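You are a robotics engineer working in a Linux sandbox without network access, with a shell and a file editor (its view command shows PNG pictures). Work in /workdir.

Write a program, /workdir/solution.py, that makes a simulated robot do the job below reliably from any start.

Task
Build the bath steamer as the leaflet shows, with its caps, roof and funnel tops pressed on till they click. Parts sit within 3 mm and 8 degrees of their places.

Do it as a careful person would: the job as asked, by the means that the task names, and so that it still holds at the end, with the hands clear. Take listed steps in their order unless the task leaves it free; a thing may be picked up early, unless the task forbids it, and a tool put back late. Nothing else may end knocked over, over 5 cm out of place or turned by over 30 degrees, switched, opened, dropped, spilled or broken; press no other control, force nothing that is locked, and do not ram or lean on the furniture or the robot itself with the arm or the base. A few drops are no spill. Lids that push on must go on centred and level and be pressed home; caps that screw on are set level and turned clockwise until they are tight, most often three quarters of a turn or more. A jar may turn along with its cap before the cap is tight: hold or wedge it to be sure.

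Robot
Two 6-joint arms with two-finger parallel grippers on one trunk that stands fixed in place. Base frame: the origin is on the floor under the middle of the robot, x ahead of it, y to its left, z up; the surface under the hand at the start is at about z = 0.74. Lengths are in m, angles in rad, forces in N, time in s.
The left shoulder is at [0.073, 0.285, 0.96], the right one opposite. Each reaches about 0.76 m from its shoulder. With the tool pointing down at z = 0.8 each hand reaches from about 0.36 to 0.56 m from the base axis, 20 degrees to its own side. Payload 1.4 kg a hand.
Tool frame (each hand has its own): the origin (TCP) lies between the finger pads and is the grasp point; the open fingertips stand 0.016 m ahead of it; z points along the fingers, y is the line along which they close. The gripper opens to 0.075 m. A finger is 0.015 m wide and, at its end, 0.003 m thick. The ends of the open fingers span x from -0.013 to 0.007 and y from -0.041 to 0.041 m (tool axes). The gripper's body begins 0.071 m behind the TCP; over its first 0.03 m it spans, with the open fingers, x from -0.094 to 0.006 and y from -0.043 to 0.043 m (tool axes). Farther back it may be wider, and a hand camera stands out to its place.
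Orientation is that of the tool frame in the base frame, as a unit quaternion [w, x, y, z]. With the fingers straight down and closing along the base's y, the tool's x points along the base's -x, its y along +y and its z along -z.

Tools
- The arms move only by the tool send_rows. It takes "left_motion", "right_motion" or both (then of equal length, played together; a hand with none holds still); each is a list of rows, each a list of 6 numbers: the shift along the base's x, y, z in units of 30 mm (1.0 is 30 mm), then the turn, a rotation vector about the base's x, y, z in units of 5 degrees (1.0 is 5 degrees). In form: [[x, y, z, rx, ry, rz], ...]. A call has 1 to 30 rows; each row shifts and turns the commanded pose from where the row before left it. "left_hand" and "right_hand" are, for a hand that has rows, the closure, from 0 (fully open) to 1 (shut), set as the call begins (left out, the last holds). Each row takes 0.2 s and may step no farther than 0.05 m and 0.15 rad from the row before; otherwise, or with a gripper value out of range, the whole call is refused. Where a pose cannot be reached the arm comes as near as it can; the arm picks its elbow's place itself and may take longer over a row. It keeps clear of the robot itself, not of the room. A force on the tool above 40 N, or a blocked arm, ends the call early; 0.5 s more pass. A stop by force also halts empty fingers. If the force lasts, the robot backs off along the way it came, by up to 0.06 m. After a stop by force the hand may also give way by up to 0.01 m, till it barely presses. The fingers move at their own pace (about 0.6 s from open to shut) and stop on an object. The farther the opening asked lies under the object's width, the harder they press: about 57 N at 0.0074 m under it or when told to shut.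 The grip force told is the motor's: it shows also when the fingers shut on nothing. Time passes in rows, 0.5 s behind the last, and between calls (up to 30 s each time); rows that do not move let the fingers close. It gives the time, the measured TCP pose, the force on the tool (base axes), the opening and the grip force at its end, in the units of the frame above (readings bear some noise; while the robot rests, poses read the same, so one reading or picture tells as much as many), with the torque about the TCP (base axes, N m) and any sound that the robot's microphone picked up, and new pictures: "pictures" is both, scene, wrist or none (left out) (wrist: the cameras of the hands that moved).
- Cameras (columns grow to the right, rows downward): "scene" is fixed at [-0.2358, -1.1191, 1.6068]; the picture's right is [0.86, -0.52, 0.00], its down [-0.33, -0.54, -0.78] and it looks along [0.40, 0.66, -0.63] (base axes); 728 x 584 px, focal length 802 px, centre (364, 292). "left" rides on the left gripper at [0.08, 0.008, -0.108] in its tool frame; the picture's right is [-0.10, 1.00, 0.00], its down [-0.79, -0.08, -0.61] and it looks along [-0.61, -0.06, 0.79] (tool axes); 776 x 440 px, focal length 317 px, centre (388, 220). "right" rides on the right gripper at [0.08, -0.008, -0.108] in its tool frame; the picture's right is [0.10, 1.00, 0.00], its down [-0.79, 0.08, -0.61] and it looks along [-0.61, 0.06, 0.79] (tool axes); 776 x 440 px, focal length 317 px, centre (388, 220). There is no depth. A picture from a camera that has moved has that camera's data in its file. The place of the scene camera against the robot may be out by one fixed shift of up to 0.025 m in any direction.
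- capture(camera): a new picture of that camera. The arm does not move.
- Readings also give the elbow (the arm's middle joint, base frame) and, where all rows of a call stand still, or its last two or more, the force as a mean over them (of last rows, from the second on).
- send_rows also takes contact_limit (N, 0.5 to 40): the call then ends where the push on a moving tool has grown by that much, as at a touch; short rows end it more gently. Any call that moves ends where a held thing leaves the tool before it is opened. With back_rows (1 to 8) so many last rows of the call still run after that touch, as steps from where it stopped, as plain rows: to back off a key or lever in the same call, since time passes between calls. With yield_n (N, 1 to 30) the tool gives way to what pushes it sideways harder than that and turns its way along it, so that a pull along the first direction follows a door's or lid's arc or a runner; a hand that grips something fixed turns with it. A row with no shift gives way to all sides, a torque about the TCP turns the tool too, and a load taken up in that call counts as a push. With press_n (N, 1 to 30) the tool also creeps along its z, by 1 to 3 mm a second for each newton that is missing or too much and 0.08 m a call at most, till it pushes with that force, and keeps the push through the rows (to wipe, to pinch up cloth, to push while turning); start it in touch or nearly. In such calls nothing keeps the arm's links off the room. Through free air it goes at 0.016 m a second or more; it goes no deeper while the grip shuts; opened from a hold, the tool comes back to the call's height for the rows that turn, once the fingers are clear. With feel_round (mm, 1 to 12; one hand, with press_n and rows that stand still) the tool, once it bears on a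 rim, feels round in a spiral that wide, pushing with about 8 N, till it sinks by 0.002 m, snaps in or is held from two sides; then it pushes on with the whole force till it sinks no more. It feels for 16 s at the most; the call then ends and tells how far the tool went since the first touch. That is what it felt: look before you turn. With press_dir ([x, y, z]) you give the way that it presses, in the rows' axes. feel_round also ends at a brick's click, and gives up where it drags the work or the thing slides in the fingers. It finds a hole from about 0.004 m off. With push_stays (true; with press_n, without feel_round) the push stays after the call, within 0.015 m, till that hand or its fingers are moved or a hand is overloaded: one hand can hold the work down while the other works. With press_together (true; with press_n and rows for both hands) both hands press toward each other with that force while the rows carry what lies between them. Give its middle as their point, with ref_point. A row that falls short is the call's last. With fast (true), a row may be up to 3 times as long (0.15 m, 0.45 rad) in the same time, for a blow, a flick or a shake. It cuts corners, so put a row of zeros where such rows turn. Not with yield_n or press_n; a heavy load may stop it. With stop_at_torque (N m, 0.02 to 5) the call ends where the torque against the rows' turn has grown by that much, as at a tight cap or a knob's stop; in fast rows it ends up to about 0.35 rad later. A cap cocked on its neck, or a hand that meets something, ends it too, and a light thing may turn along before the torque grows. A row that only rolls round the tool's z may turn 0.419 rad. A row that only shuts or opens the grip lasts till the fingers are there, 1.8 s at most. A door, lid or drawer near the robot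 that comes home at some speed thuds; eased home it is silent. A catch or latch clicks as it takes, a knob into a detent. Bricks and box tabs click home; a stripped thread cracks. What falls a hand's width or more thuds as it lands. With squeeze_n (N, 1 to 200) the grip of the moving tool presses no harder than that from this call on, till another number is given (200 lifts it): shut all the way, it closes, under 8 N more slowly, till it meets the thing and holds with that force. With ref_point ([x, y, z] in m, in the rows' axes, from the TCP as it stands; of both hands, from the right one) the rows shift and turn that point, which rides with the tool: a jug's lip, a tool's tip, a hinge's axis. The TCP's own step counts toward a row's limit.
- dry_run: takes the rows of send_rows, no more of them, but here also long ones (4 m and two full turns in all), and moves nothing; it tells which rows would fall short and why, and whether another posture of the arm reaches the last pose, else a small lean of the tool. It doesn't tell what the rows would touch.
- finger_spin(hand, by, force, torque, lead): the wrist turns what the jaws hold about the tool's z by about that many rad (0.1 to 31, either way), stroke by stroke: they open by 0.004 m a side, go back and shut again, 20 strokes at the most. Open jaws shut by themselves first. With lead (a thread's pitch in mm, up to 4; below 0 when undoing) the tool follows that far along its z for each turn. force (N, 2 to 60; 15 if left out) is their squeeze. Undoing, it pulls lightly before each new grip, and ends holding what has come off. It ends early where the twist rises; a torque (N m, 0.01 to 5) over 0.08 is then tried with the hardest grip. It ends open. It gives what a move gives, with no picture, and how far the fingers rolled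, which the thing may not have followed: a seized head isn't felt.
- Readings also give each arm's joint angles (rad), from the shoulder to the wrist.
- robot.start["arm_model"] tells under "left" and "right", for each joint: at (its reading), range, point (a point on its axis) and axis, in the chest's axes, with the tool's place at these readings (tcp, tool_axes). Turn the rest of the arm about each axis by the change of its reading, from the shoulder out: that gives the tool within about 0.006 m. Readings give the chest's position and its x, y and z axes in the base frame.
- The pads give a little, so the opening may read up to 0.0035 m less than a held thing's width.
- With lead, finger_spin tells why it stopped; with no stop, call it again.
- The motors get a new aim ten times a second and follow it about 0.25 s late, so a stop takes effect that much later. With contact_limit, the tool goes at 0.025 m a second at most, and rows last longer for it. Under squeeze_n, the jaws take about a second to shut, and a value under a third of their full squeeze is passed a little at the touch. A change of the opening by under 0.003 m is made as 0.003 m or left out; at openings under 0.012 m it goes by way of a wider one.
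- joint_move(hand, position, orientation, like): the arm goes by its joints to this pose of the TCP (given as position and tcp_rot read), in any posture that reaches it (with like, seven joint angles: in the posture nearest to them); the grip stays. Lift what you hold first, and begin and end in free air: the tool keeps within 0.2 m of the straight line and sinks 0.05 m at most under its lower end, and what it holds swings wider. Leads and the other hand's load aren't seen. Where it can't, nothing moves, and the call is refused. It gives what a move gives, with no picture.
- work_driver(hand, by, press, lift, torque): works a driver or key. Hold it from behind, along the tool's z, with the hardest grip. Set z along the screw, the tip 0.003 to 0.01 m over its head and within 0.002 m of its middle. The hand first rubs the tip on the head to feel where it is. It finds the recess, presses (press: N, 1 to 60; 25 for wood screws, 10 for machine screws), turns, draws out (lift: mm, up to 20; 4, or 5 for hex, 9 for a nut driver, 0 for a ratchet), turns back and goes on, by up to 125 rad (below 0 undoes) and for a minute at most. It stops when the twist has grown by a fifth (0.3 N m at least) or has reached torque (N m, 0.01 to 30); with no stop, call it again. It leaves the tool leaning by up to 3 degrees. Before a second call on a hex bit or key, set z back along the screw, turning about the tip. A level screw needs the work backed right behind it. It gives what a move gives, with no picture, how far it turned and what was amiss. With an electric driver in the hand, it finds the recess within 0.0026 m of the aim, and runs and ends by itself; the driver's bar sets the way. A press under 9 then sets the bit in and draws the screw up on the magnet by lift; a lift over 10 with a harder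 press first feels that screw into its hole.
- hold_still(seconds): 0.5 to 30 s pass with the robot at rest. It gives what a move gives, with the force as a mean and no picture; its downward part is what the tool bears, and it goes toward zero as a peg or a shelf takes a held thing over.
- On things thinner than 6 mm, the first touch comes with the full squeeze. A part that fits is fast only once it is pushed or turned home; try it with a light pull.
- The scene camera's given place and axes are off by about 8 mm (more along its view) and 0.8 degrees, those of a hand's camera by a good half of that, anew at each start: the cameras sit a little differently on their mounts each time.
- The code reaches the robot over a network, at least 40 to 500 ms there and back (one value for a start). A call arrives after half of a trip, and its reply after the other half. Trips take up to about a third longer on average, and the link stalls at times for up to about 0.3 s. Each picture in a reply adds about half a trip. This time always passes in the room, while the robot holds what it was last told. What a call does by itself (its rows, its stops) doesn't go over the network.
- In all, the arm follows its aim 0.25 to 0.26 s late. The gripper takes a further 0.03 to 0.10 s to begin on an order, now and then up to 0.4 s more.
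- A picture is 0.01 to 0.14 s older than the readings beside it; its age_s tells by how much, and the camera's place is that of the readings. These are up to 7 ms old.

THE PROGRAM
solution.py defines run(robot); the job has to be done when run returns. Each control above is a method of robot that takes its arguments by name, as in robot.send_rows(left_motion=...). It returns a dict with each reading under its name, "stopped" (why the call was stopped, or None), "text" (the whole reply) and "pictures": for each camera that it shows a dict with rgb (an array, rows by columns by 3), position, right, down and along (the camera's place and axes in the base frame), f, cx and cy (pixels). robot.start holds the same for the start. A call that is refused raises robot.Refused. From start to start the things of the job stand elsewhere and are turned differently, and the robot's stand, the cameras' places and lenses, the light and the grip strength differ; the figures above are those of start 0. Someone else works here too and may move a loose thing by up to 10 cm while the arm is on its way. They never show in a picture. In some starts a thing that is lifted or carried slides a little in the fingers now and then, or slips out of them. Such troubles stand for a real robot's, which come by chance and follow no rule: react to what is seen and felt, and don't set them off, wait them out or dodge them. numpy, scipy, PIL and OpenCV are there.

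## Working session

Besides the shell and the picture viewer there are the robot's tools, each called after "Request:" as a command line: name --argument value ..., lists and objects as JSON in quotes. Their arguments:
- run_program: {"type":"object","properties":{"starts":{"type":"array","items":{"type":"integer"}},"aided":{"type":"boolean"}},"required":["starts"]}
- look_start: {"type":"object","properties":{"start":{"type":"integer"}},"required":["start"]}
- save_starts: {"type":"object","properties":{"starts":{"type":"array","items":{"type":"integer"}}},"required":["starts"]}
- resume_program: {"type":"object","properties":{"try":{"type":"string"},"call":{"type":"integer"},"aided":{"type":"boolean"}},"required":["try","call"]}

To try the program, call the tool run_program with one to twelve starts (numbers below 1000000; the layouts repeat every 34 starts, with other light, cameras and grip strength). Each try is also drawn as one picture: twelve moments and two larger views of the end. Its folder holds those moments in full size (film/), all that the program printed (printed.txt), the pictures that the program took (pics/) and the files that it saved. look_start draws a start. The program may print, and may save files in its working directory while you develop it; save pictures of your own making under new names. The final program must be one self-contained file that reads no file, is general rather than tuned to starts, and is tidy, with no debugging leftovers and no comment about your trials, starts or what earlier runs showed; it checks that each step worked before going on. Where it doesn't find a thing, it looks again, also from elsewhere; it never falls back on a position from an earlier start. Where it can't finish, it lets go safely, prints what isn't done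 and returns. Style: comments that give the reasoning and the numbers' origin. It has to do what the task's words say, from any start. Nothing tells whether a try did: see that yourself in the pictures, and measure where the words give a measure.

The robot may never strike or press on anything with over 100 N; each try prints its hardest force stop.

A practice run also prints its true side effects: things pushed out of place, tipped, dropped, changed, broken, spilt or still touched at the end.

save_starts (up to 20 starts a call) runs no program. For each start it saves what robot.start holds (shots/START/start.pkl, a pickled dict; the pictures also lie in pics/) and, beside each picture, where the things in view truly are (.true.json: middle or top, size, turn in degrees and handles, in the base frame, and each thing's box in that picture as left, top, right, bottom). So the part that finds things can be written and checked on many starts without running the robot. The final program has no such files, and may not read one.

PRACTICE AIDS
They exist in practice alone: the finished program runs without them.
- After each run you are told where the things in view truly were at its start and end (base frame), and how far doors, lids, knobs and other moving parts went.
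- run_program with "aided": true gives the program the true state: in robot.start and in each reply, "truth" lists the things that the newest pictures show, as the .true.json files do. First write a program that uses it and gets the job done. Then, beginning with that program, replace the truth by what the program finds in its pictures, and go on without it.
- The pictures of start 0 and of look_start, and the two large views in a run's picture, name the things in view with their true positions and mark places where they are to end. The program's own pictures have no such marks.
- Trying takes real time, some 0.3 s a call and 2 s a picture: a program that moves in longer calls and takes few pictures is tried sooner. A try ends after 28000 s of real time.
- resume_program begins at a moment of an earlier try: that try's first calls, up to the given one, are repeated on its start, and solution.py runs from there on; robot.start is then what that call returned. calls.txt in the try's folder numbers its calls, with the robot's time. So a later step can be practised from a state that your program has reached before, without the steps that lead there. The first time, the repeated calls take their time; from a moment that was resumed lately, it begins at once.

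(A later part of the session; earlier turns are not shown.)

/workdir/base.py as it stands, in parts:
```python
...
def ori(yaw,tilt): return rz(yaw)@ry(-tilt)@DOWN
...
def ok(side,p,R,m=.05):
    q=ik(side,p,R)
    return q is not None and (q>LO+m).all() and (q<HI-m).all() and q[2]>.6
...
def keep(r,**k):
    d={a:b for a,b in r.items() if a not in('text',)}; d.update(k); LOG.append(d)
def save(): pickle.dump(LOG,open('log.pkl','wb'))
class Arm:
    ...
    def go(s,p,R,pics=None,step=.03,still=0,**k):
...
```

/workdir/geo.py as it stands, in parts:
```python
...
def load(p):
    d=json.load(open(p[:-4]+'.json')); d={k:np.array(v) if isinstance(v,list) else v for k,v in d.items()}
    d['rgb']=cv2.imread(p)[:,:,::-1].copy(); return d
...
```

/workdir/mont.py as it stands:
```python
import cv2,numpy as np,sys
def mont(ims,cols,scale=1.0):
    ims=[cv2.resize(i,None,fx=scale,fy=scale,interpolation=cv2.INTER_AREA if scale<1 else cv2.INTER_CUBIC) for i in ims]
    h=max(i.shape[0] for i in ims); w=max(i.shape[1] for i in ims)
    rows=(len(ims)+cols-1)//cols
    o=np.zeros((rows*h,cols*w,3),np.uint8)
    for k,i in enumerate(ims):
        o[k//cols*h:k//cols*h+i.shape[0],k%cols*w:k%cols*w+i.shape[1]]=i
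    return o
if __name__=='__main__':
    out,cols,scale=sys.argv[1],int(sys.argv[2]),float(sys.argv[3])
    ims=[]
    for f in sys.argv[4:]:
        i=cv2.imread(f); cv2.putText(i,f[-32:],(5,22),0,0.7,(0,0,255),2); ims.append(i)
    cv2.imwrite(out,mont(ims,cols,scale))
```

```bash
cd /workdir; cut -c1-130 runs/005_start0/printed.txt; ls runs/005_start0/ runs/005_start0/pics; python3 -c "
import cv2,glob
from mont import mont
f=sorted(glob.glob('runs/005_start0/pics/*.png'))[3:]
cv2.imwrite('v/a.png',mont([cv2.imread(i)[::-1,::-1] for i in f],2,1.2))"
```

```text
t 2.9 2.2 [0.3  0.3  0.95] e [-0.6 -0.2  0.2] dq [-2  3 -4  6 -2  2] [-1.1, 0.0, -0.1] 
t 5.6 1.4 [ 0.5  -0.28  0.95] e [-1.7 -0.9 -0.9] dq [ 0 -2  2  6  0 -7] [-2.7, 0.4, -0.5] 
t 7.9 2.5 [ 0.63 -0.28  0.86] e [ 1.4 -0.5  1.6] dq [ 0 -1 -3 -1  5  0] [-4.4, 0.7, 0.3] 
t 10.0 1.6 [ 0.63 -0.19  0.86] e [0.  0.1 2.1] dq [ 0 -5  5 -2 -1 -6] [-2.9, -1.2, -0.4] 
t 11.9 2.0 [ 0.63 -0.1   0.86] e [-0.1  0.7  2.3] dq [ 1 -5  2 -1 -3 -6] [-3.7, -0.6, 0.1] 
t 14.2 2.2 [ 0.65 -0.12  0.99] e [-1.5  0.7 -3.9] dq [-1  0 10 -2 -8  3] [2.8, 0.5, 0.3] 
t 16.6 2.9 [ 0.68 -0.28  1.02] e [-1.6 -1.1 -3.9] dq [-2  0  7  3  1  3] [-0.2, -0.8, -0.8] 
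t 19.1 1.6 [ 0.5  -0.28  0.95] e [ 1.4 -1.9 -0.1] dq [ -3   0   2  -8   0 -12] [2.4, 0.3, 0.7] 
t 21.2 2.1 [ 0.4  -0.4   0.95] e [0.7 0.6 0.6] dq [ 2  1 -4  2  0  5] [-2.4, 1.3, -0.5] 
t 24.1 1.9 [0.5  0.1  0.95] e [-1.7  0.7  0. ] dq [-2 -4  3  5 -6 -7] [-1.6, 0.3, 0.4] 
t 26.6 2.9 [0.62 0.03 0.88] e [ 0.8 -0.3  2.4] dq [  1  -9  11 -12   5   7] [-3.7, 2.3, -0.2] 
t 28.7 2.0 [0.65 0.03 0.99] e [-0.8 -0.8 -4.6] dq [-1  6  1  5 -9  3] [1.3, -0.6, -0.2] 
t 31.0 1.1 [0.5  0.1  0.95] e [ 2.2  0.1 -1.2] dq [-2  7 -4 -5 -3 -9] [2.8, -2.2, 0.2] 
t 34.0 2.0 [0.3  0.3  0.95] e [ 0.5 -0.5 -0.7] dq [ 2  1  1 -4  2  9] [-2.5, -0.2, -0.5] 
small steps
t 35.5 0.9 [ 0.4  -0.4   0.88] e [-1.  -0.2 -0.3] dq [-1  3 -4  8  3  4] [2.3, -0.5, 0.1] 
t 36.6 0.6 [ 0.401 -0.4    0.88 ] e [-1.3  0.1 -0.2] dq [ 0  0 -1  7  3  3] [-0.3, 1.2, -0.8] 
t 37.7 1.3 [ 0.402 -0.4    0.88 ] e [-0.5 -0.6  0.6] dq [ 0  1 -1  3  3  3] [-1.9, 1.2, -0.6] 
t 38.8 0.6 [ 0.403 -0.4    0.88 ] e [-0.1 -1.1  0.6] dq [-1 -1 -3  4  3  2] [-1.2, 0.2, 0.6] 
t 39.9 0.8 [ 0.404 -0.4    0.88 ] e [-0.7 -0.8  0.2] dq [ 0 -1  2  0  3  1] [-0.9, 0.8, -0.8] 
t 41.0 0.7 [ 0.405 -0.4    0.88 ] e [-0.1 -1.   0.6] dq [-1  0  0  1  3  0] [-1.4, 0.7, -0.4] 
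t 42.1 0.7 [ 0.404 -0.4    0.88 ] e [ 0.8 -1.3  0.8] dq [-2  3 -5  2  3  1] [0.5, 0.4, -0.3] 
t 43.2 1.5 [ 0.403 -0.4    0.88 ] e [-0.8 -0.7 -0.6] dq [-1  4 -2  4  3  2] [2.2, -0.1, 0.4] 
t 44.3 0.8 [ 0.402 -0.4    0.88 ] e [ 0.1 -0.7 -0.7] dq [ 0  8 -7  5  3  3] [2.0, -0.9, -0.4] 
t 45.4 0.6 [ 0.401 -0.4    0.88 ] e [-0.3 -0.8 -0.5] dq [-2  7 -6  7  3  3] [1.9, -0.5, 0.1] 
t 46.5 0.7 [ 0.4  -0.4   0.88] e [-0.4 -0.5 -0.1] dq [-1  5 -6  8  3  4] [1.6, -0.1, -0.6] 
t 47.5 0.6 [ 0.399 -0.4    0.88 ] e [-0.5 -0.8 -0.1] dq [ 0  6 -8  7  3  5] [2.1, -0.9, 0.0] 
t 48.7 1.5 [ 0.398 -0.4    0.88 ] e [-0.5 -0.8  0. ] dq [-2  5 -7  9  4  5] [2.1, -0.1, -0.5] 
t 49.8 0.9 [ 0.398 -0.399  0.88 ] e [-0.8 -1.1 -0.3] dq [-2  5 -7  9  3  3] [2.6, -0.7, 0.9] 
t 50.9 0.9 [ 0.398 -0.398  0.88 ] e [-0.8 -1.  -0.4] dq [-1  6 -6 10  3  0] [0.6, -0.2, -0.6] 
t 52.0 0.8 [ 0.398 -0.397  0.88 ] e [-1.1 -0.3 -0.5] dq [ 0  5 -4  9  2 -2] [0.5, -0.3, -1.2] 
t 53.1 0.7 [ 0.398 -0.396  0.88 ] e [-1.3 -1.2 -0.3] dq [-3  4 -4  8  2 -5] [1.7, 0.4, -0.5] 
t 54.2 1.5 [ 0.398 -0.395  0.88 ] e [-1.  -1.6 -0.2] dq [-4  5 -5  8  1 -6] [1.5, -1.0, -0.8] 
t 55.3 0.8 [ 0.398 -0.396  0.88 ] e [-1.2 -1.3 -0.3] dq [-3  4 -4  8  2 -3] [0.0, 0.8, -1.6] 
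t 56.4 0.6 [ 0.398 -0.397  0.88 ] e [-1.3 -0.6 -0.3] dq [-2  3 -4  7  2 -2] [0.3, 0.0, -0.4] 
t 57.5 0.6 [ 0.398 -0.398  0.88 ] e [-1.4 -0.1 -0.3] dq [-1  2 -2  7  3  0] [-0.2, -0.7, -1.1] 
t 58.6 0.6 [ 0.398 -0.399  0.88 ] e [-1.2  0.2 -0.5] dq [ 2  1 -1  6  3  3] [0.1, 0.5, -0.6] 
t 59.8 1.2 [ 0.398 -0.4    0.88 ] e [-0.8 -1.   0.2] dq [-3  0 -4  6  4  3] [-1.8, 0.3, 0.0] 
t 60.9 0.6 [ 0.398 -0.401  0.88 ] e [-0.4 -0.4  0.6] dq [ 0 -1 -2  5  4  4] [0.1, 0.5, -0.3] 
t 62.0 0.5 [ 0.398 -0.402  0.88 ] e [ 0.2 -0.5  1. ] dq [ 1  0 -6  5  4  7] [-2.6, 0.7, -0.1] 
t 63.1 0.5 [ 0.398 -0.402  0.881] e [ 0.1 -0.5  0.2] dq [ 1  2 -3  1  4  7] [0.4, -0.3, 0.4] 
t 64.2 0.5 [ 0.398 -0.402  0.882] e [ 0.7 -0.8  0.5] dq [-1  3 -5  2  4  6] [0.6, 0.7, -0.3] 
t 65.3 1.2 [ 0.398 -0.402  0.883] e [-0.3 -0.5 -0.7] dq [-1  4 -2  0  4  6] [-0.6, 0.1, -0.1] 
t 66.4 0.6 [ 0.398 -0.402  0.884] e [-0.2 -0.5 -1.6] dq [-1  5  0 -3  4  6] [0.5, 0.3, -0.9] 
t 67.6 0.6 [ 0.398 -0.402  0.885] e [ 0.1 -1.1 -1.1] dq [-1  4 -2 -2  4  6] [2.4, -1.1, 0.2] 
t 68.7 0.5 [ 0.398 -0.402  0.884] e [-0.5 -0.7 -0.6] dq [-1  3 -3  2  4  6] [1.2, -0.7, -0.1] 
t 69.8 0.5 [ 0.398 -0.402  0.883] e [-0.5 -0.8  0.3] dq [-1  2 -3  5  4  4] [0.3, -0.7, -0.4] 
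t 70.9 1.1 [ 0.398 -0.402  0.882] e [-0.3 -0.5  0.8] dq [-1  3 -6  7  4  6] [0.1, -0.5, -0.2] 
t 72.0 0.5 [ 0.398 -0.402  0.881] e [-0.9 -0.4  0.8] dq [-1  2 -5  9  4  4] [0.9, -0.5, 0.3] 
t 73.1 0.5 [ 0.398 -0.402  0.88 ] e [-0.8 -0.5  1.1] dq [-1  0 -4  8  4  4] [1.3, -0.9, 1.3] 
t 74.2 0.5 [ 0.398 -0.402  0.879] e [-1.1 -0.9  0.7] dq [-1  1 -3  8  4  4] [-2.7, 0.3, 0.4] 
t 75.3 0.6 [ 0.398 -0.402  0.878] e [-1.2 -0.4  1.5] dq [-1  0 -4 10  4  4] [0.7, -0.1, 0.0] 
..................................................................................................................................
runs/005_start0/:
calls.txt
film
film.png
log.pkl
pics
printed.txt
solution.py

runs/005_start0/pics:
000_left.json
000_left.png
000_right.json
000_right.png
000_scene.json
000_scene.png
004_right.json
004_right.png
005_right.json
005_right.png
006_right.json
006_right.png
008_right.json
008_right.png
009_right.json
009_right.png
015_left.json
015_left.png
016_left.json
016_left.png
```

View /workdir/v/a.png

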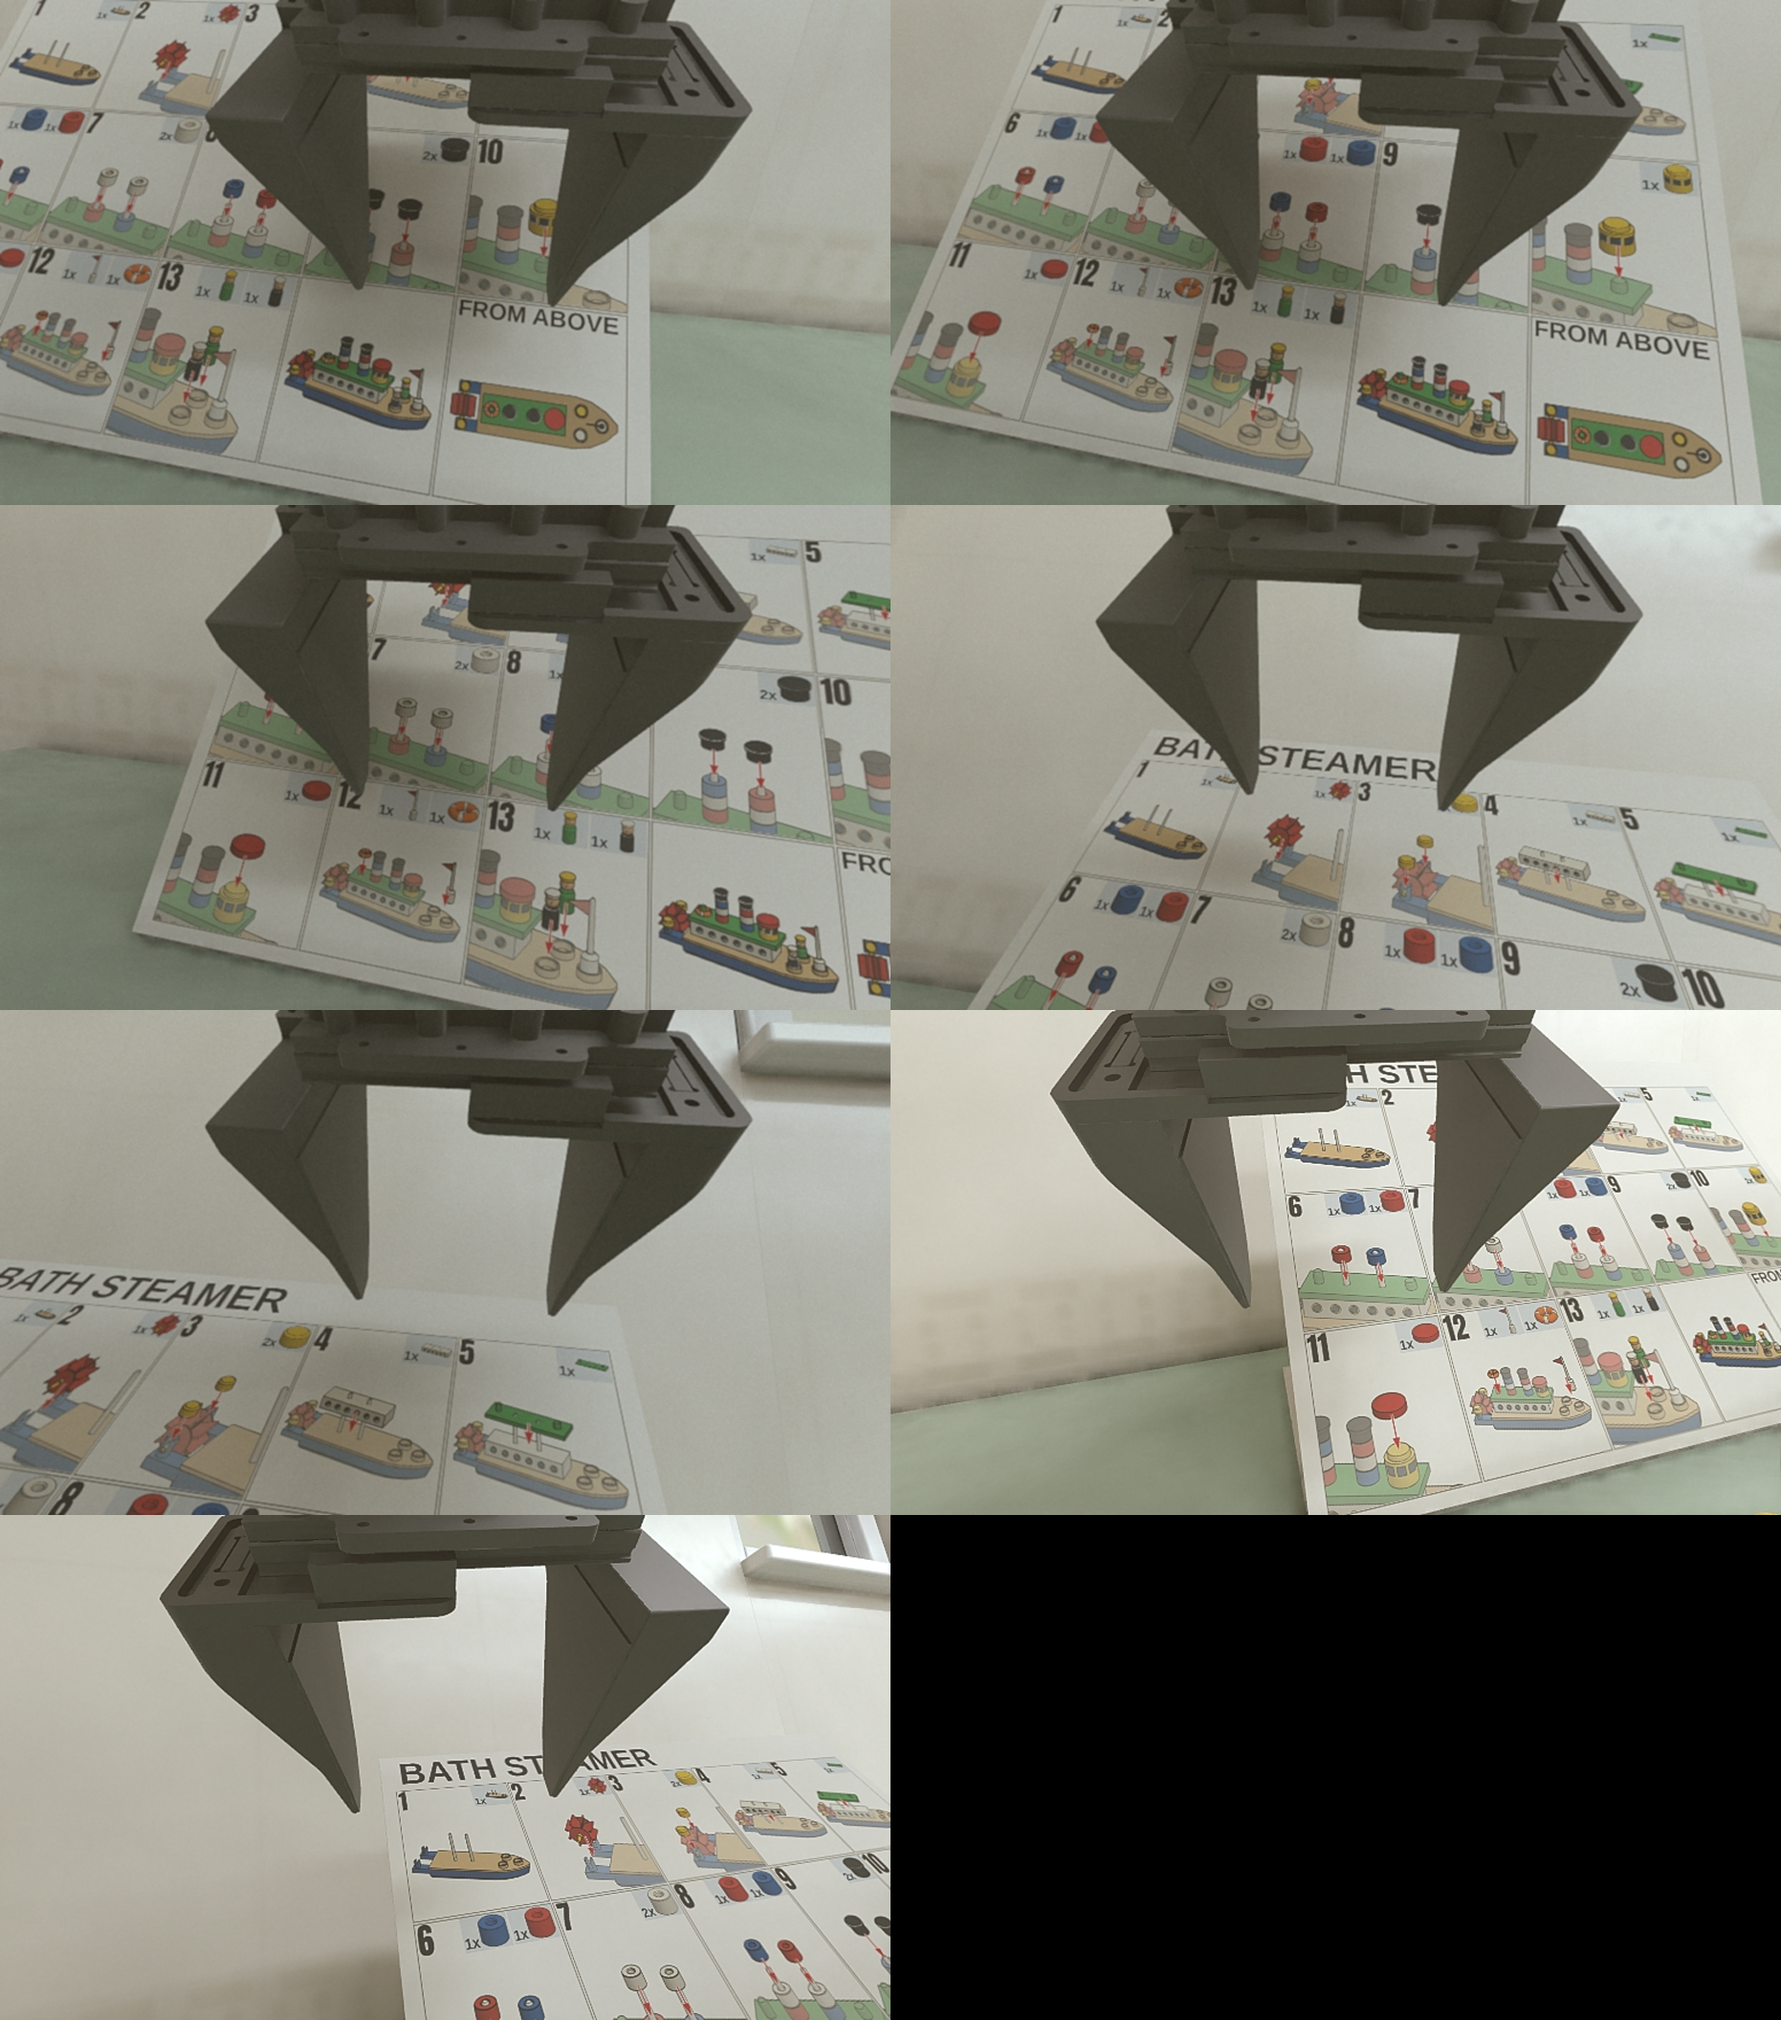

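```bash
cd /workdir; cat base.py > solution.py; cat >> solution.py <<'E'
def tour(a,pts):
    for x,y,z,yaw,tilt in pts:
        R=ori(yaw,tilt)
        if not ok(a.side,[x,y,z],R) or not ok(a.side,[x,y,max(z,.93)],R): print('skip',x,y,z,yaw,tilt); continue
        if a.cp[2]<.92: a.go([*a.cp[:2],.93],a.cR)
        if z<.92: a.go([x,y,.93],R)
        a.go([x,y,z],R,'wrist',still=1)
    a.go([*a.cp[:2],.95],a.cR)
def run(robot):
    keep(robot.start)
    a=Arm(robot,'right'); b=Arm(robot,'left')
    a.go([.3,-.55,.95],ori(-30,0))
    tour(b,[(.3,.0,.95,0,0),(.39,-.04,.84,0,0),(.37,-.05,.84,-70,25),(.39,-.04,.83,-30,35),(.38,-.02,.84,40,5),(.29,-.13,.80,-40,10),(.28,-.22,.82,-60,25),
      (.37,-.16,.92,-40,25),(.33,.05,.83,0,0),(.31,.03,.83,-70,20),(.32,.21,.84,0,0),(.31,.23,.82,50,25),(.30,.19,.86,-50,10),(.42,.23,.79,0,25),
      (.53,.07,.83,0,20),(.52,.05,.86,-50,20),(.48,-.07,.80,-30,30),(.4,.1,1.0,-20,0),(.35,.05,1.05,-50,10),(.3,.3,.95,-40,0)])
    b.go([.3,.4,.95],ori(0,0))
    tour(a,[(.3,-.5,.95,0,0),(.22,-.57,.82,-20,20),(.21,-.58,.82,-90,30),(.31,-.49,.88,0,0),(.36,-.49,.88,0,25),(.29,-.40,.80,0,10),(.22,-.46,.80,-50,20),
      (.39,-.31,.83,0,0),(.39,-.30,.82,50,25),(.39,-.32,.85,-50,10),(.50,-.36,.79,0,20),(.51,-.28,.83,10,25),(.39,-.16,.92,10,0),(.38,-.18,.93,70,20),
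      (.39,-.03,.84,30,10),(.28,-.21,.82,20,0),(.4,-.2,1.03,0,0),(.45,-.35,1.0,-20,10),(.5,-.1,.97,40,25)])
    a.go([.3,-.7,.95],ori(-60,0),'scene')
    save()
    print(' '*1500)
E
```

```text
(no output)
```

Request:
run_program --starts '[0]' --aided true

```text
start 0: the program ran to its end; ended at 181 s after 81 calls; force stops 0; side effects: none; picture: runs/006_start0/film.png
truly, at the start (base frame, m): steamer hull middle [0.371, -0.192, 0.806], turned -91.0 degrees; paddle wheel middle [0.3, 0.052, 0.766], turned -79.0 degrees; saloon middle [0.51, 0.072, 0.755], turned -103.0 degrees; upper deck middle [0.285, 0.21, 0.753], turned 140.0 degrees; wheelhouse middle [0.265, -0.218, 0.757], turned 24.0 degrees; lifebuoy middle [0.481, -0.363, 0.745], turned -177.0 degrees; red funnel ring middle [0.212, -0.296, 0.748], turned 99.0 degrees; blue funnel ring middle [0.273, -0.401, 0.748], turned -9.0 degrees; white funnel ring middle [0.468, -0.064, 0.748], turned 37.0 degrees; white funnel ring middle [0.293, -0.494, 0.748], turned 63.0 degrees; blue funnel ring middle [0.569, -0.233, 0.748], turned 34.0 degrees; red funnel ring middle [0.492, -0.443, 0.748], turned -118.0 degrees; toy captain middle [0.194, -0.563, 0.763], turned 11.0 degrees; toy sailor middle [0.491, -0.284, 0.763], turned 21.0 degrees; mast middle [0.347, -0.494, 0.788], turned -87.0 degrees; bearing cap middle [0.404, 0.23, 0.746], turned 113.0 degrees
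truly, at the end (base frame, m): steamer hull middle [0.371, -0.192, 0.806], turned -91.0 degrees; paddle wheel middle [0.3, 0.052, 0.766], turned -79.0 degrees; saloon middle [0.51, 0.072, 0.755], turned -103.0 degrees; upper deck middle [0.285, 0.21, 0.753], turned 140.0 degrees; wheelhouse middle [0.265, -0.218, 0.757], turned 24.0 degrees; lifebuoy middle [0.481, -0.363, 0.745], turned -177.0 degrees; red funnel ring middle [0.212, -0.296, 0.748], turned 99.0 degrees; blue funnel ring middle [0.273, -0.401, 0.748], turned -9.0 degrees; white funnel ring middle [0.468, -0.064, 0.748], turned 37.0 degrees; white funnel ring middle [0.293, -0.494, 0.748], turned 63.0 degrees; blue funnel ring middle [0.569, -0.233, 0.748], turned 34.0 degrees; red funnel ring middle [0.492, -0.443, 0.748], turned -118.0 degrees; toy captain middle [0.194, -0.563, 0.763], turned 11.0 degrees; toy sailor middle [0.491, -0.284, 0.763], turned 21.0 degrees; mast middle [0.347, -0.494, 0.788], turned -87.0 degrees; bearing cap middle [0.404, 0.23, 0.746], turned 113.0 degrees
.1 -1.4] dq [ 2  1  5 -2  6  9] [1.3, 1.3, -0.4] 
t 158.6 1.4 [ 0.39 -0.03  0.93] e [-0.2  0.7  0. ] dq [-1 -6  9 -9 -8 -6] [-2.7, -2.4, -0.4] 
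t 160.5 2.0 [ 0.39 -0.03  0.84] e [-0.8  0.4  1.5] dq [-1 -4  0  1 -8 -6] [0.3, 0.1, 1.1] 
t 162.4 1.0 [ 0.39 -0.03  0.93] e [-0.8  0.4 -1.9] dq [-1 -1  9 -8 -8 -6] [-1.5, 0.5, -1.6] 
t 164.9 1.9 [ 0.28 -0.21  0.93] e [ 0.4 -0.1 -1. ] dq [-2  1  4 -6  2  2] [2.6, 0.4, 0.4] 
t 166.8 1.8 [ 0.28 -0.21  0.82] e [ 0.5 -0.2  0.6] dq [-2 -6  3 -3  2  2] [-0.5, 0.6, 1.8] 
skip 0.4 -0.2 1.03 0 0
t 168.6 1.0 [ 0.28 -0.21  0.93] e [-1.2 -0.2 -1.9] dq [  2  -5  13 -10   2   2] [0.0, -0.6, -1.3] 
t 171.4 2.2 [ 0.45 -0.35  1.  ] e [-0.9  0.5 -0.8] dq [  2 -13  22 -14   1  -5] [-1.8, -0.2, -1.3] 
t 174.5 2.6 [ 0.5  -0.1   0.97] e [-2.4  0.   0.4] dq [  3 -13  18  -8   4   9] [2.3, 0.6, 0.9] 
t 175.8 0.7 [ 0.5  -0.1   0.95] e [-2.5  0.2 -1.8] dq [ 3 -4 14 -5  4  9] [4.0, 0.7, 1.0] 
t 181.1 3.8 [ 0.3  -0.7   0.95] e [26.3 43.2 -2.2] dq None [-2.4, 3.8, -2.2]
```

```bash
cd /workdir; grep -a skip runs/006_start0/printed.txt; python3 -c "
import cv2,pickle
from mont import mont
L=pickle.load(open('runs/006_start0/log.pkl','rb'))
P=[(k,p) for r in L[1:] for k,p in r['pictures'].items()]
print(len(P))
ims=[]
for n,(k,p) in enumerate(P):
    i=p['rgb'][:,:,::-1].copy(); cv2.imwrite(f'v/c{n}.png',i)
    i=i[:330][::-1,::-1][:,130:650].copy(); cv2.putText(i,str(n),(5,25),0,.9,(0,0,255),2); ims.append(i)
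cv2.imwrite('v/a.png',mont(ims[1:17],4,.95))
cv2.imwrite('v/b.png',mont(ims[19:35],4,.95))
"
```

```text
skip 0.39 -0.04 0.84 0 0
skip 0.29 -0.13 0.8 -40 10
skip 0.28 -0.22 0.82 -60 25
skip 0.37 -0.16 0.92 -40 25
skip 0.53 0.07 0.83 0 20
skip 0.52 0.05 0.86 -50 20
skip 0.4 0.1 1.0 -20 0
skip 0.35 0.05 1.05 -50 10
skip 0.4 -0.2 1.03 0 0
31
```

View /workdir/v/a.png

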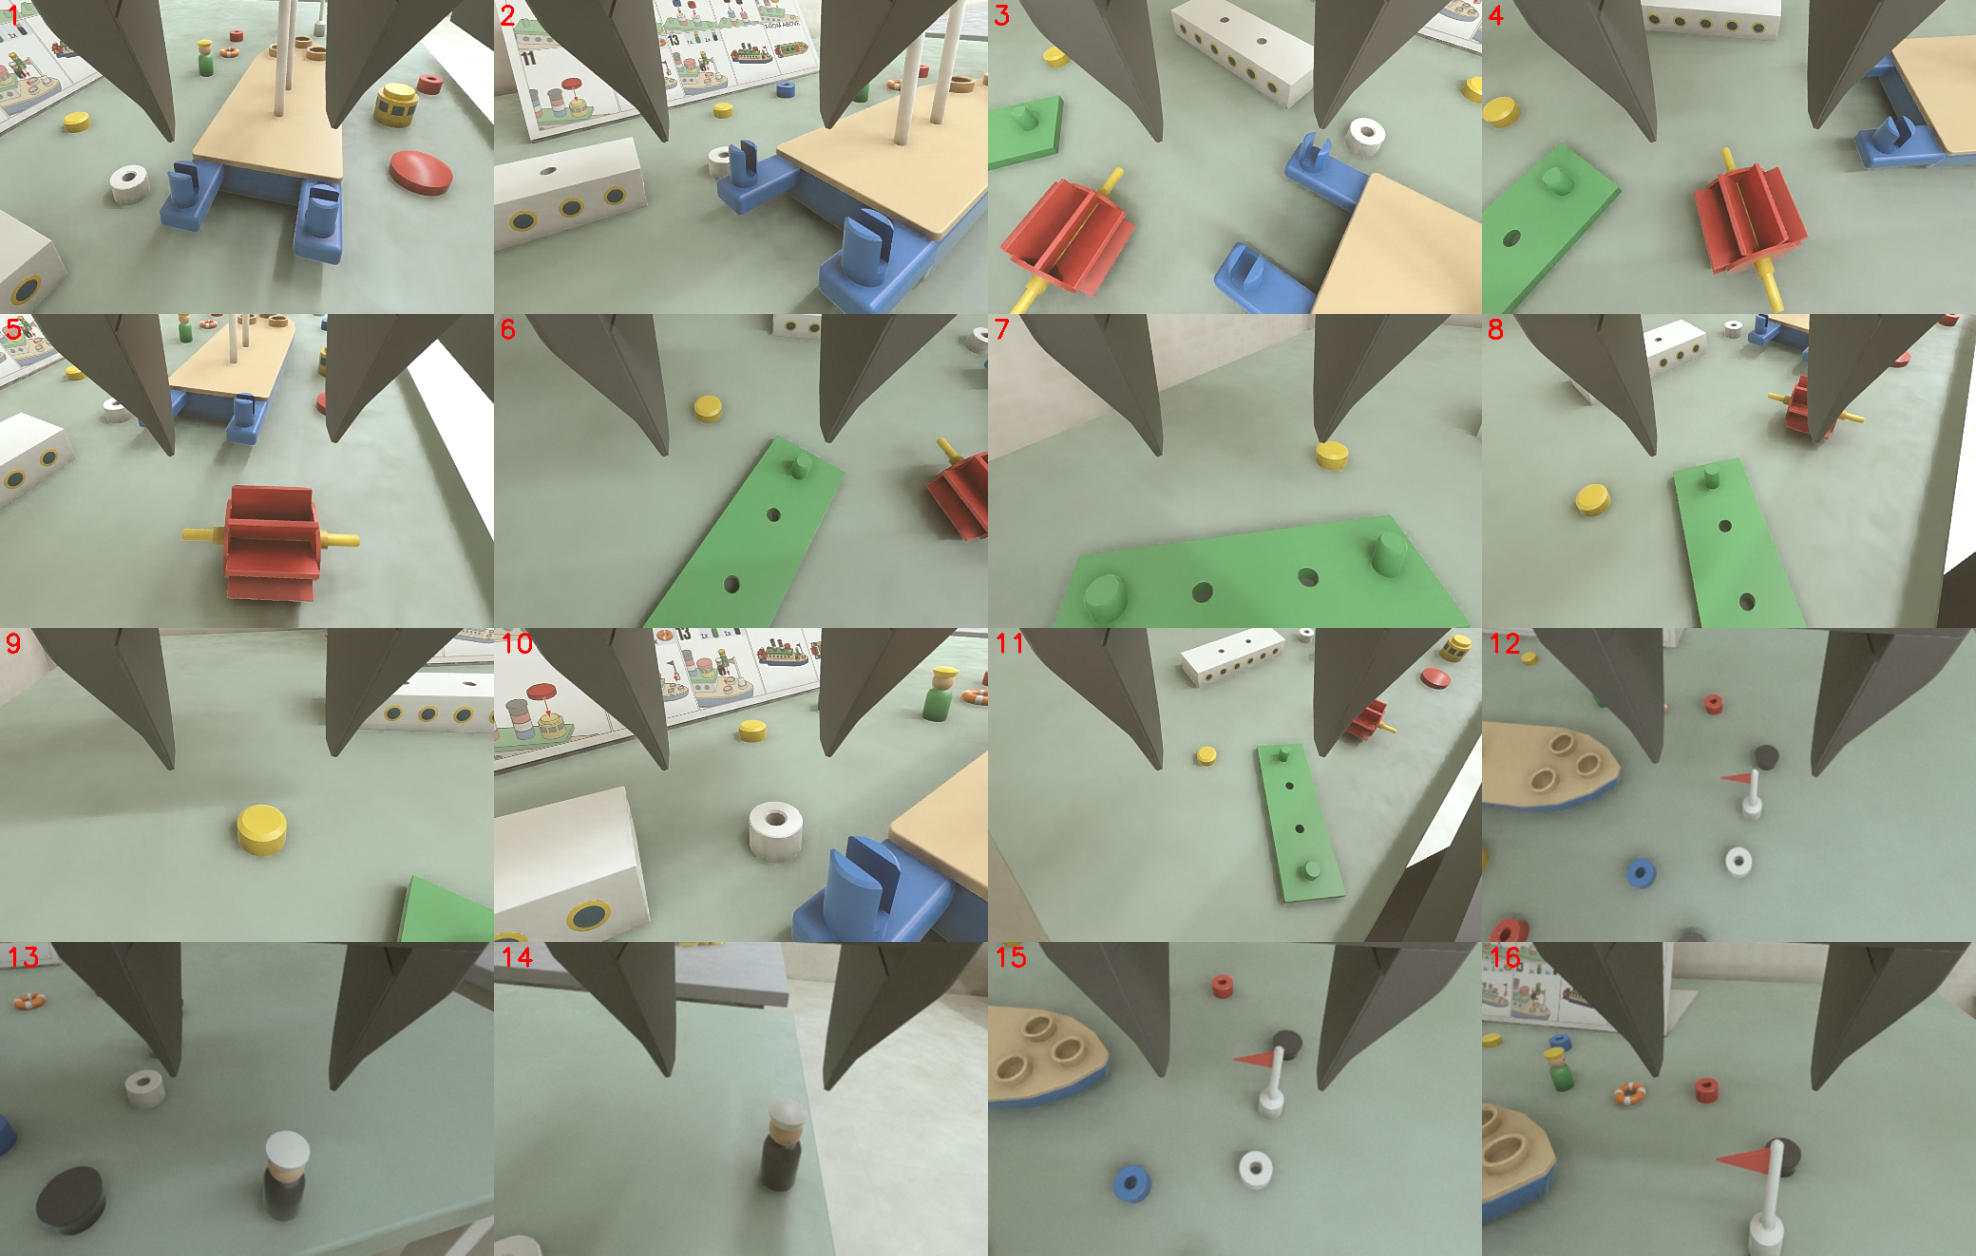

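View /workdir/v/b.png

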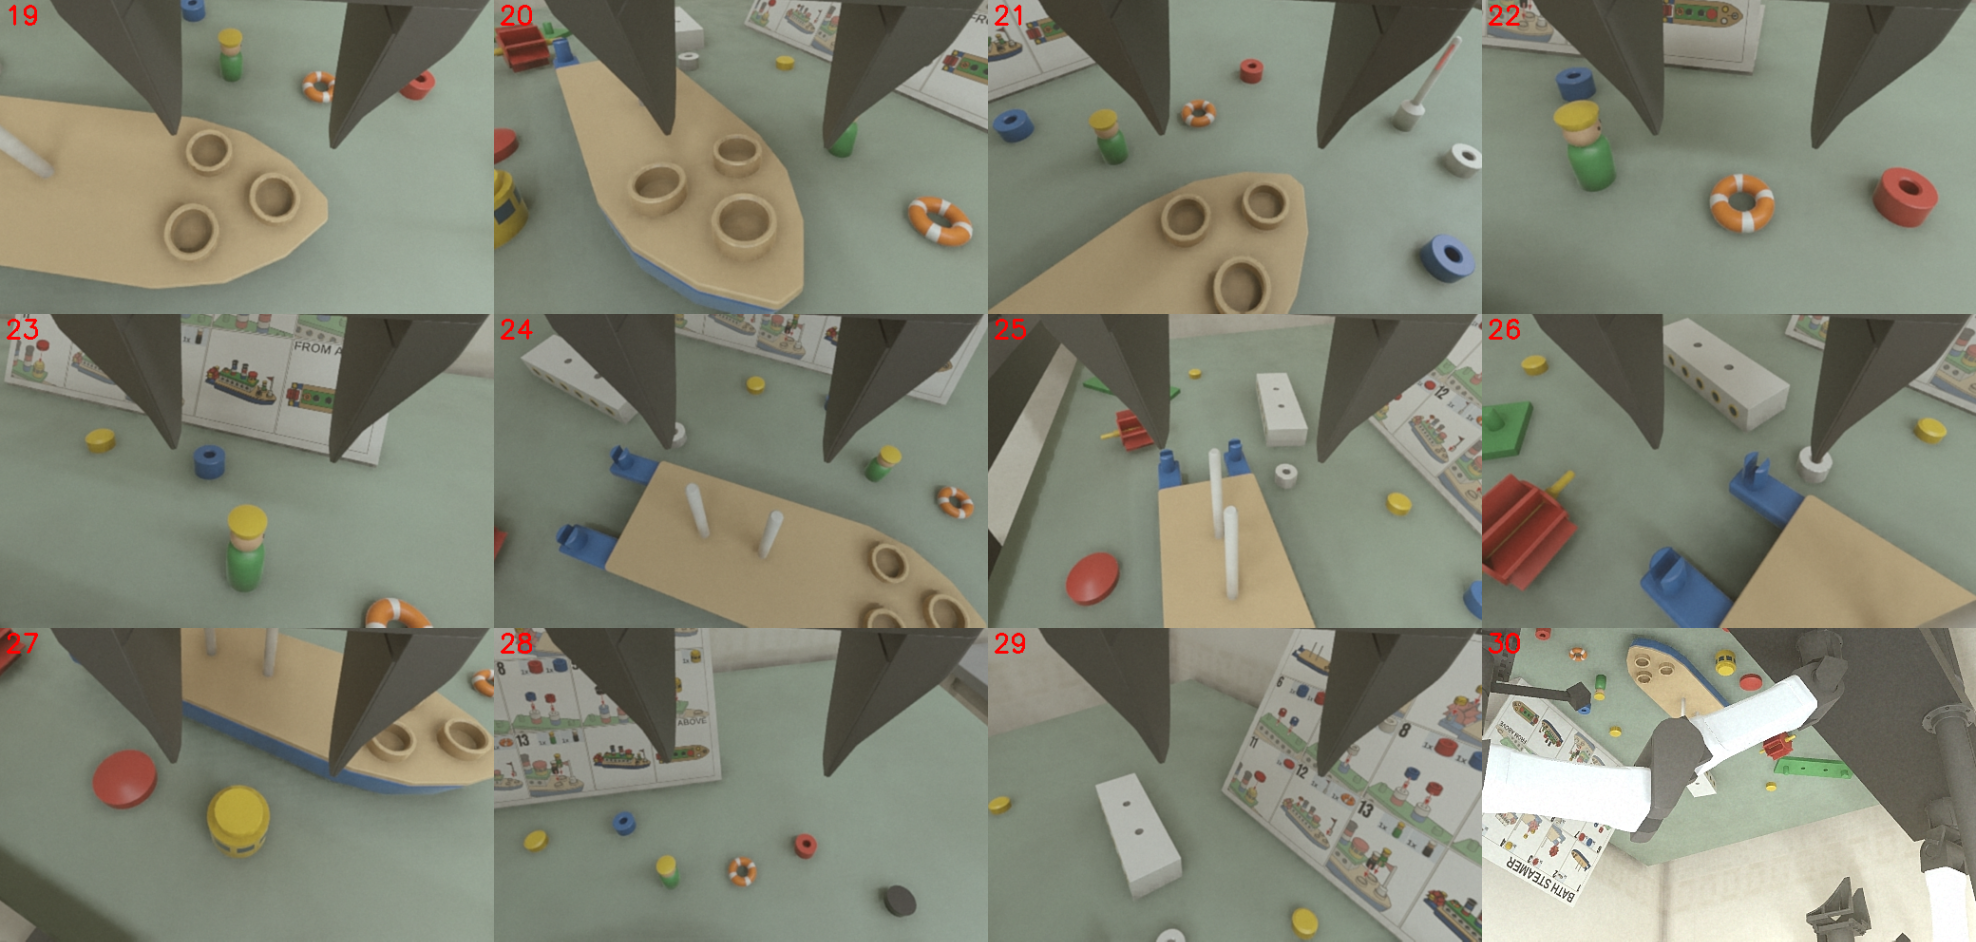

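```bash
cd /workdir; python3 -c "import matplotlib; print(matplotlib.__version__)"; python3 -c "import torch" ; python3 -c "import mujoco"; python3 -c "import numba"; which gcc cc
cat > camerr.py <<'E'
import json,pickle,numpy as np,cv2
from scipy.spatial.transform import Rotation as Rot
from scipy.optimize import least_squares
np.set_printoptions(precision=1,suppress=True,linewidth=200)
out={};tiles=[]
for s in range(34):
    d=pickle.load(open(f'shots/{s}/start.pkl','rb'))
    o=[]
    for c in ['scene','left','right']:
        p=d['pictures'][c]; R=np.c_[p['right'],p['down'],p['along']]
        th=[t for t in json.load(open(f'shots/{s}/pics/000_{c}.true.json'))['things'] if 'box' in t]
        h,w=p['rgb'].shape[:2]
        th=[t for t in th if t['name'].split()[-1] in('ring','cap','lifebuoy','wheelhouse','captain','sailor','saloon')]
        def res(x):
            Rc=Rot.from_rotvec(x[3:]).as_matrix()@R; t0=p['position']+x[:3]; r=[]
            for t in th:
                a=np.linspace(0,6.283,24); sz=np.array(t['size'])/2
                if t['name']=='saloon': P=np.array([[i,j,k] for i in(-1,1) for j in(-1,1) for k in(-1,1)])*sz@Rot.from_euler('z',t['yaw'],degrees=True).as_matrix().T
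                else: P=np.r_[np.c_[np.cos(a),np.sin(a),a*0+1],np.c_[np.cos(a),np.sin(a),a*0-1]]*sz
                q=(P+t['centre']-t0)@Rc; uv=q[:,:2]/q[:,2:]*p['f']+[p['cx'],p['cy']]
                r+=list(np.r_[uv.min(0),uv.max(0)]-np.array(t['box'])-[0,0,1,1])
            return np.r_[r,x[:3]/.03,x[3:]/.1]
        r=least_squares(res,np.zeros(6),loss='soft_l1'); r=least_squares(res,r.x,loss='cauchy')
        out[s,c]=r.x
        o.append(f'{len(th):2d} {r.x[:3]*1e3} {np.degrees(r.x[3:])} {np.median(abs(r.fun)):.1f}')
    if s<12: print(s,' | '.join(o))
pickle.dump(out,open('camerr.pkl','wb'))
for c in ['scene','left','right']:
    X=np.array([out[s,c] for s in range(34)])*np.r_[[1e3]*3,[57.3]*3]; print(c,X.mean(0),X.std(0),abs(X).max(0))
E
python3 camerr.py
```

```text
0 10 [  1.1 -22.   -5.5] [0.7 0.4 0.2] 0.4 |  9 [3.4 7.8 0.4] [ 0.5  2.2 -0.6] 0.4 | 10 [4.5 0.5 8.4] [-0.1  2.8  0.9] 0.2
1 11 [  2.8  -3.2 -17.9] [-0.2  0.   0.4] 0.4 | 10 [-3.5  0.9 -0.6] [-3.8  2.7 -0.5] 0.4 | 12 [4.7 9.5 6.9] [-2.5  2.9 -4. ] 0.4
2 12 [ -9.6 -10.   -7.8] [-0.   0.6  0.1] 0.3 |  9 [ 6.5 -4.6 -6.2] [ 2.1 -0.4 -0.2] 0.4 | 10 [12.2 -0.9  1.2] [-1.   1.1  2.4] 0.3
3 11 [  5.8  12.5 -15.3] [-0.8 -1.1  0.2] 0.3 |  8 [19.  10.4 -1.1] [ 3.3  4.  -1.3] 0.4 | 11 [ 9.   0.9 -3. ] [ 0.6  1.1 -1.8] 0.3
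4 12 [  5.7  -1.4 -17.1] [-0.8  0.1  0.4] 0.4 | 12 [  2.1  -7.6 -10.3] [-0.3 -0.6  2. ] 0.4 |  9 [1.1 3.4 3.4] [ 0.5  1.5 -3.9] 0.4
5 12 [ 12.1   0.9 -18.7] [ 0.4  1.6 -0.6] 0.3 |  8 [-8.  -2.1 -2.4] [ 0.5 -0.3 -1. ] 0.3 | 11 [ 2.9 -0.8 -0.6] [-0.2 -0.2  3.3] 0.3
6 12 [ -0.1  -6.2 -10.4] [ 0.5 -0.1  0.4] 0.4 |  9 [1.9 2.8 5.9] [0.1 1.2 0.9] 0.2 | 11 [-0.5 -1.3 -2.8] [ 1.8 -1.4  1.5] 0.3
7 12 [  1.2  -4.3 -17.6] [ 0.3  0.7 -0.1] 0.5 | 10 [-2.7  5.2  6.8] [ 1.2  1.  -0.8] 0.4 | 10 [-0.1  1.6  7.2] [-1.9  1.7  0.3] 0.2
8 12 [  7.6  -4.5 -10.2] [ 0.3 -0.1 -0.3] 0.3 | 11 [7.  1.2 4.6] [ 3.3  3.2 -1.3] 0.4 |  8 [-8.7 -7.2 -2.1] [-1.  -3.5 -2.1] 0.4
9 11 [  2.5   9.1 -16.4] [ 0.1 -0.8  0.6] 0.3 |  9 [ 3.6  6.4 -2.1] [ 0.8  1.2 -2.1] 0.3 | 10 [-8.   3.5  0.3] [ 0.6 -2.  -0.9] 0.3
10 12 [ -7.2  -7.4 -12.3] [ 0.4  1.  -0. ] 0.4 | 10 [ 6.3 -5.1 -5.3] [0.9 0.3 1.8] 0.3 | 11 [-7.1 -4.5  7.6] [ 2.8 -0.4  1.1] 0.4
11 12 [ 6.6  3.1 -3.2] [-1.  -0.2  0.7] 0.4 |  9 [ 4.7 -0.7  6.7] [0.7 1.7 3. ] 0.4 |  8 [-12.2   7.    2.2] [-0.7 -2.1 -3. ] 0.3
scene [  2.2  -1.4 -13.9   0.1   0.1  -0. ] [6.  7.2 6.4 0.5 0.6 0.4] [13.4 22.  27.7  1.   1.6  0.9]
left [ 0.6  0.5 -1.   0.7  0.6  0.2] [6.4 4.5 6.4 1.5 1.9 1.9] [19.  10.4 20.9  3.8  4.8  4.8]
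right [ 0.5  0.1  1.9 -0.2  0.3  0.3] [6.3 5.2 5.8 1.5 2.1 2.3] [12.2 14.5 15.5  3.5  4.5  5. ]Traceback (most recent call last):
  File "<string>", line 1, in <module>
    import matplotlib; print(matplotlib.__version__)
    ^^^^^^^^^^^^^^^^^
ModuleNotFoundError: No module named 'matplotlib'
Traceback (most recent call last):
  File "<string>", line 1, in <module>
    import torch
ModuleNotFoundError: No module named 'torch'
Traceback (most recent call last):
  File "<string>", line 1, in <module>
    import numba
ModuleNotFoundError: No module named 'numba'
which: no gcc in (/usr/local/sbin:/usr/local/bin:/usr/sbin:/usr/bin:/sbin:/bin)
which: no cc in (/usr/local/sbin:/usr/local/bin:/usr/sbin:/usr/bin:/sbin:/bin)
```

```bash
cd /workdir; python3 -c "
import cv2
from mont import mont
ims=[]
for s in range(14,34):
    i=cv2.imread(f'shots/{s}/pics/000_scene.png'); cv2.putText(i,str(s),(5,45),0,1.5,(0,0,255),3); ims.append(i)
cv2.imwrite('v/a.png',mont(ims,5,.53))"
```

```text
(no output)
```

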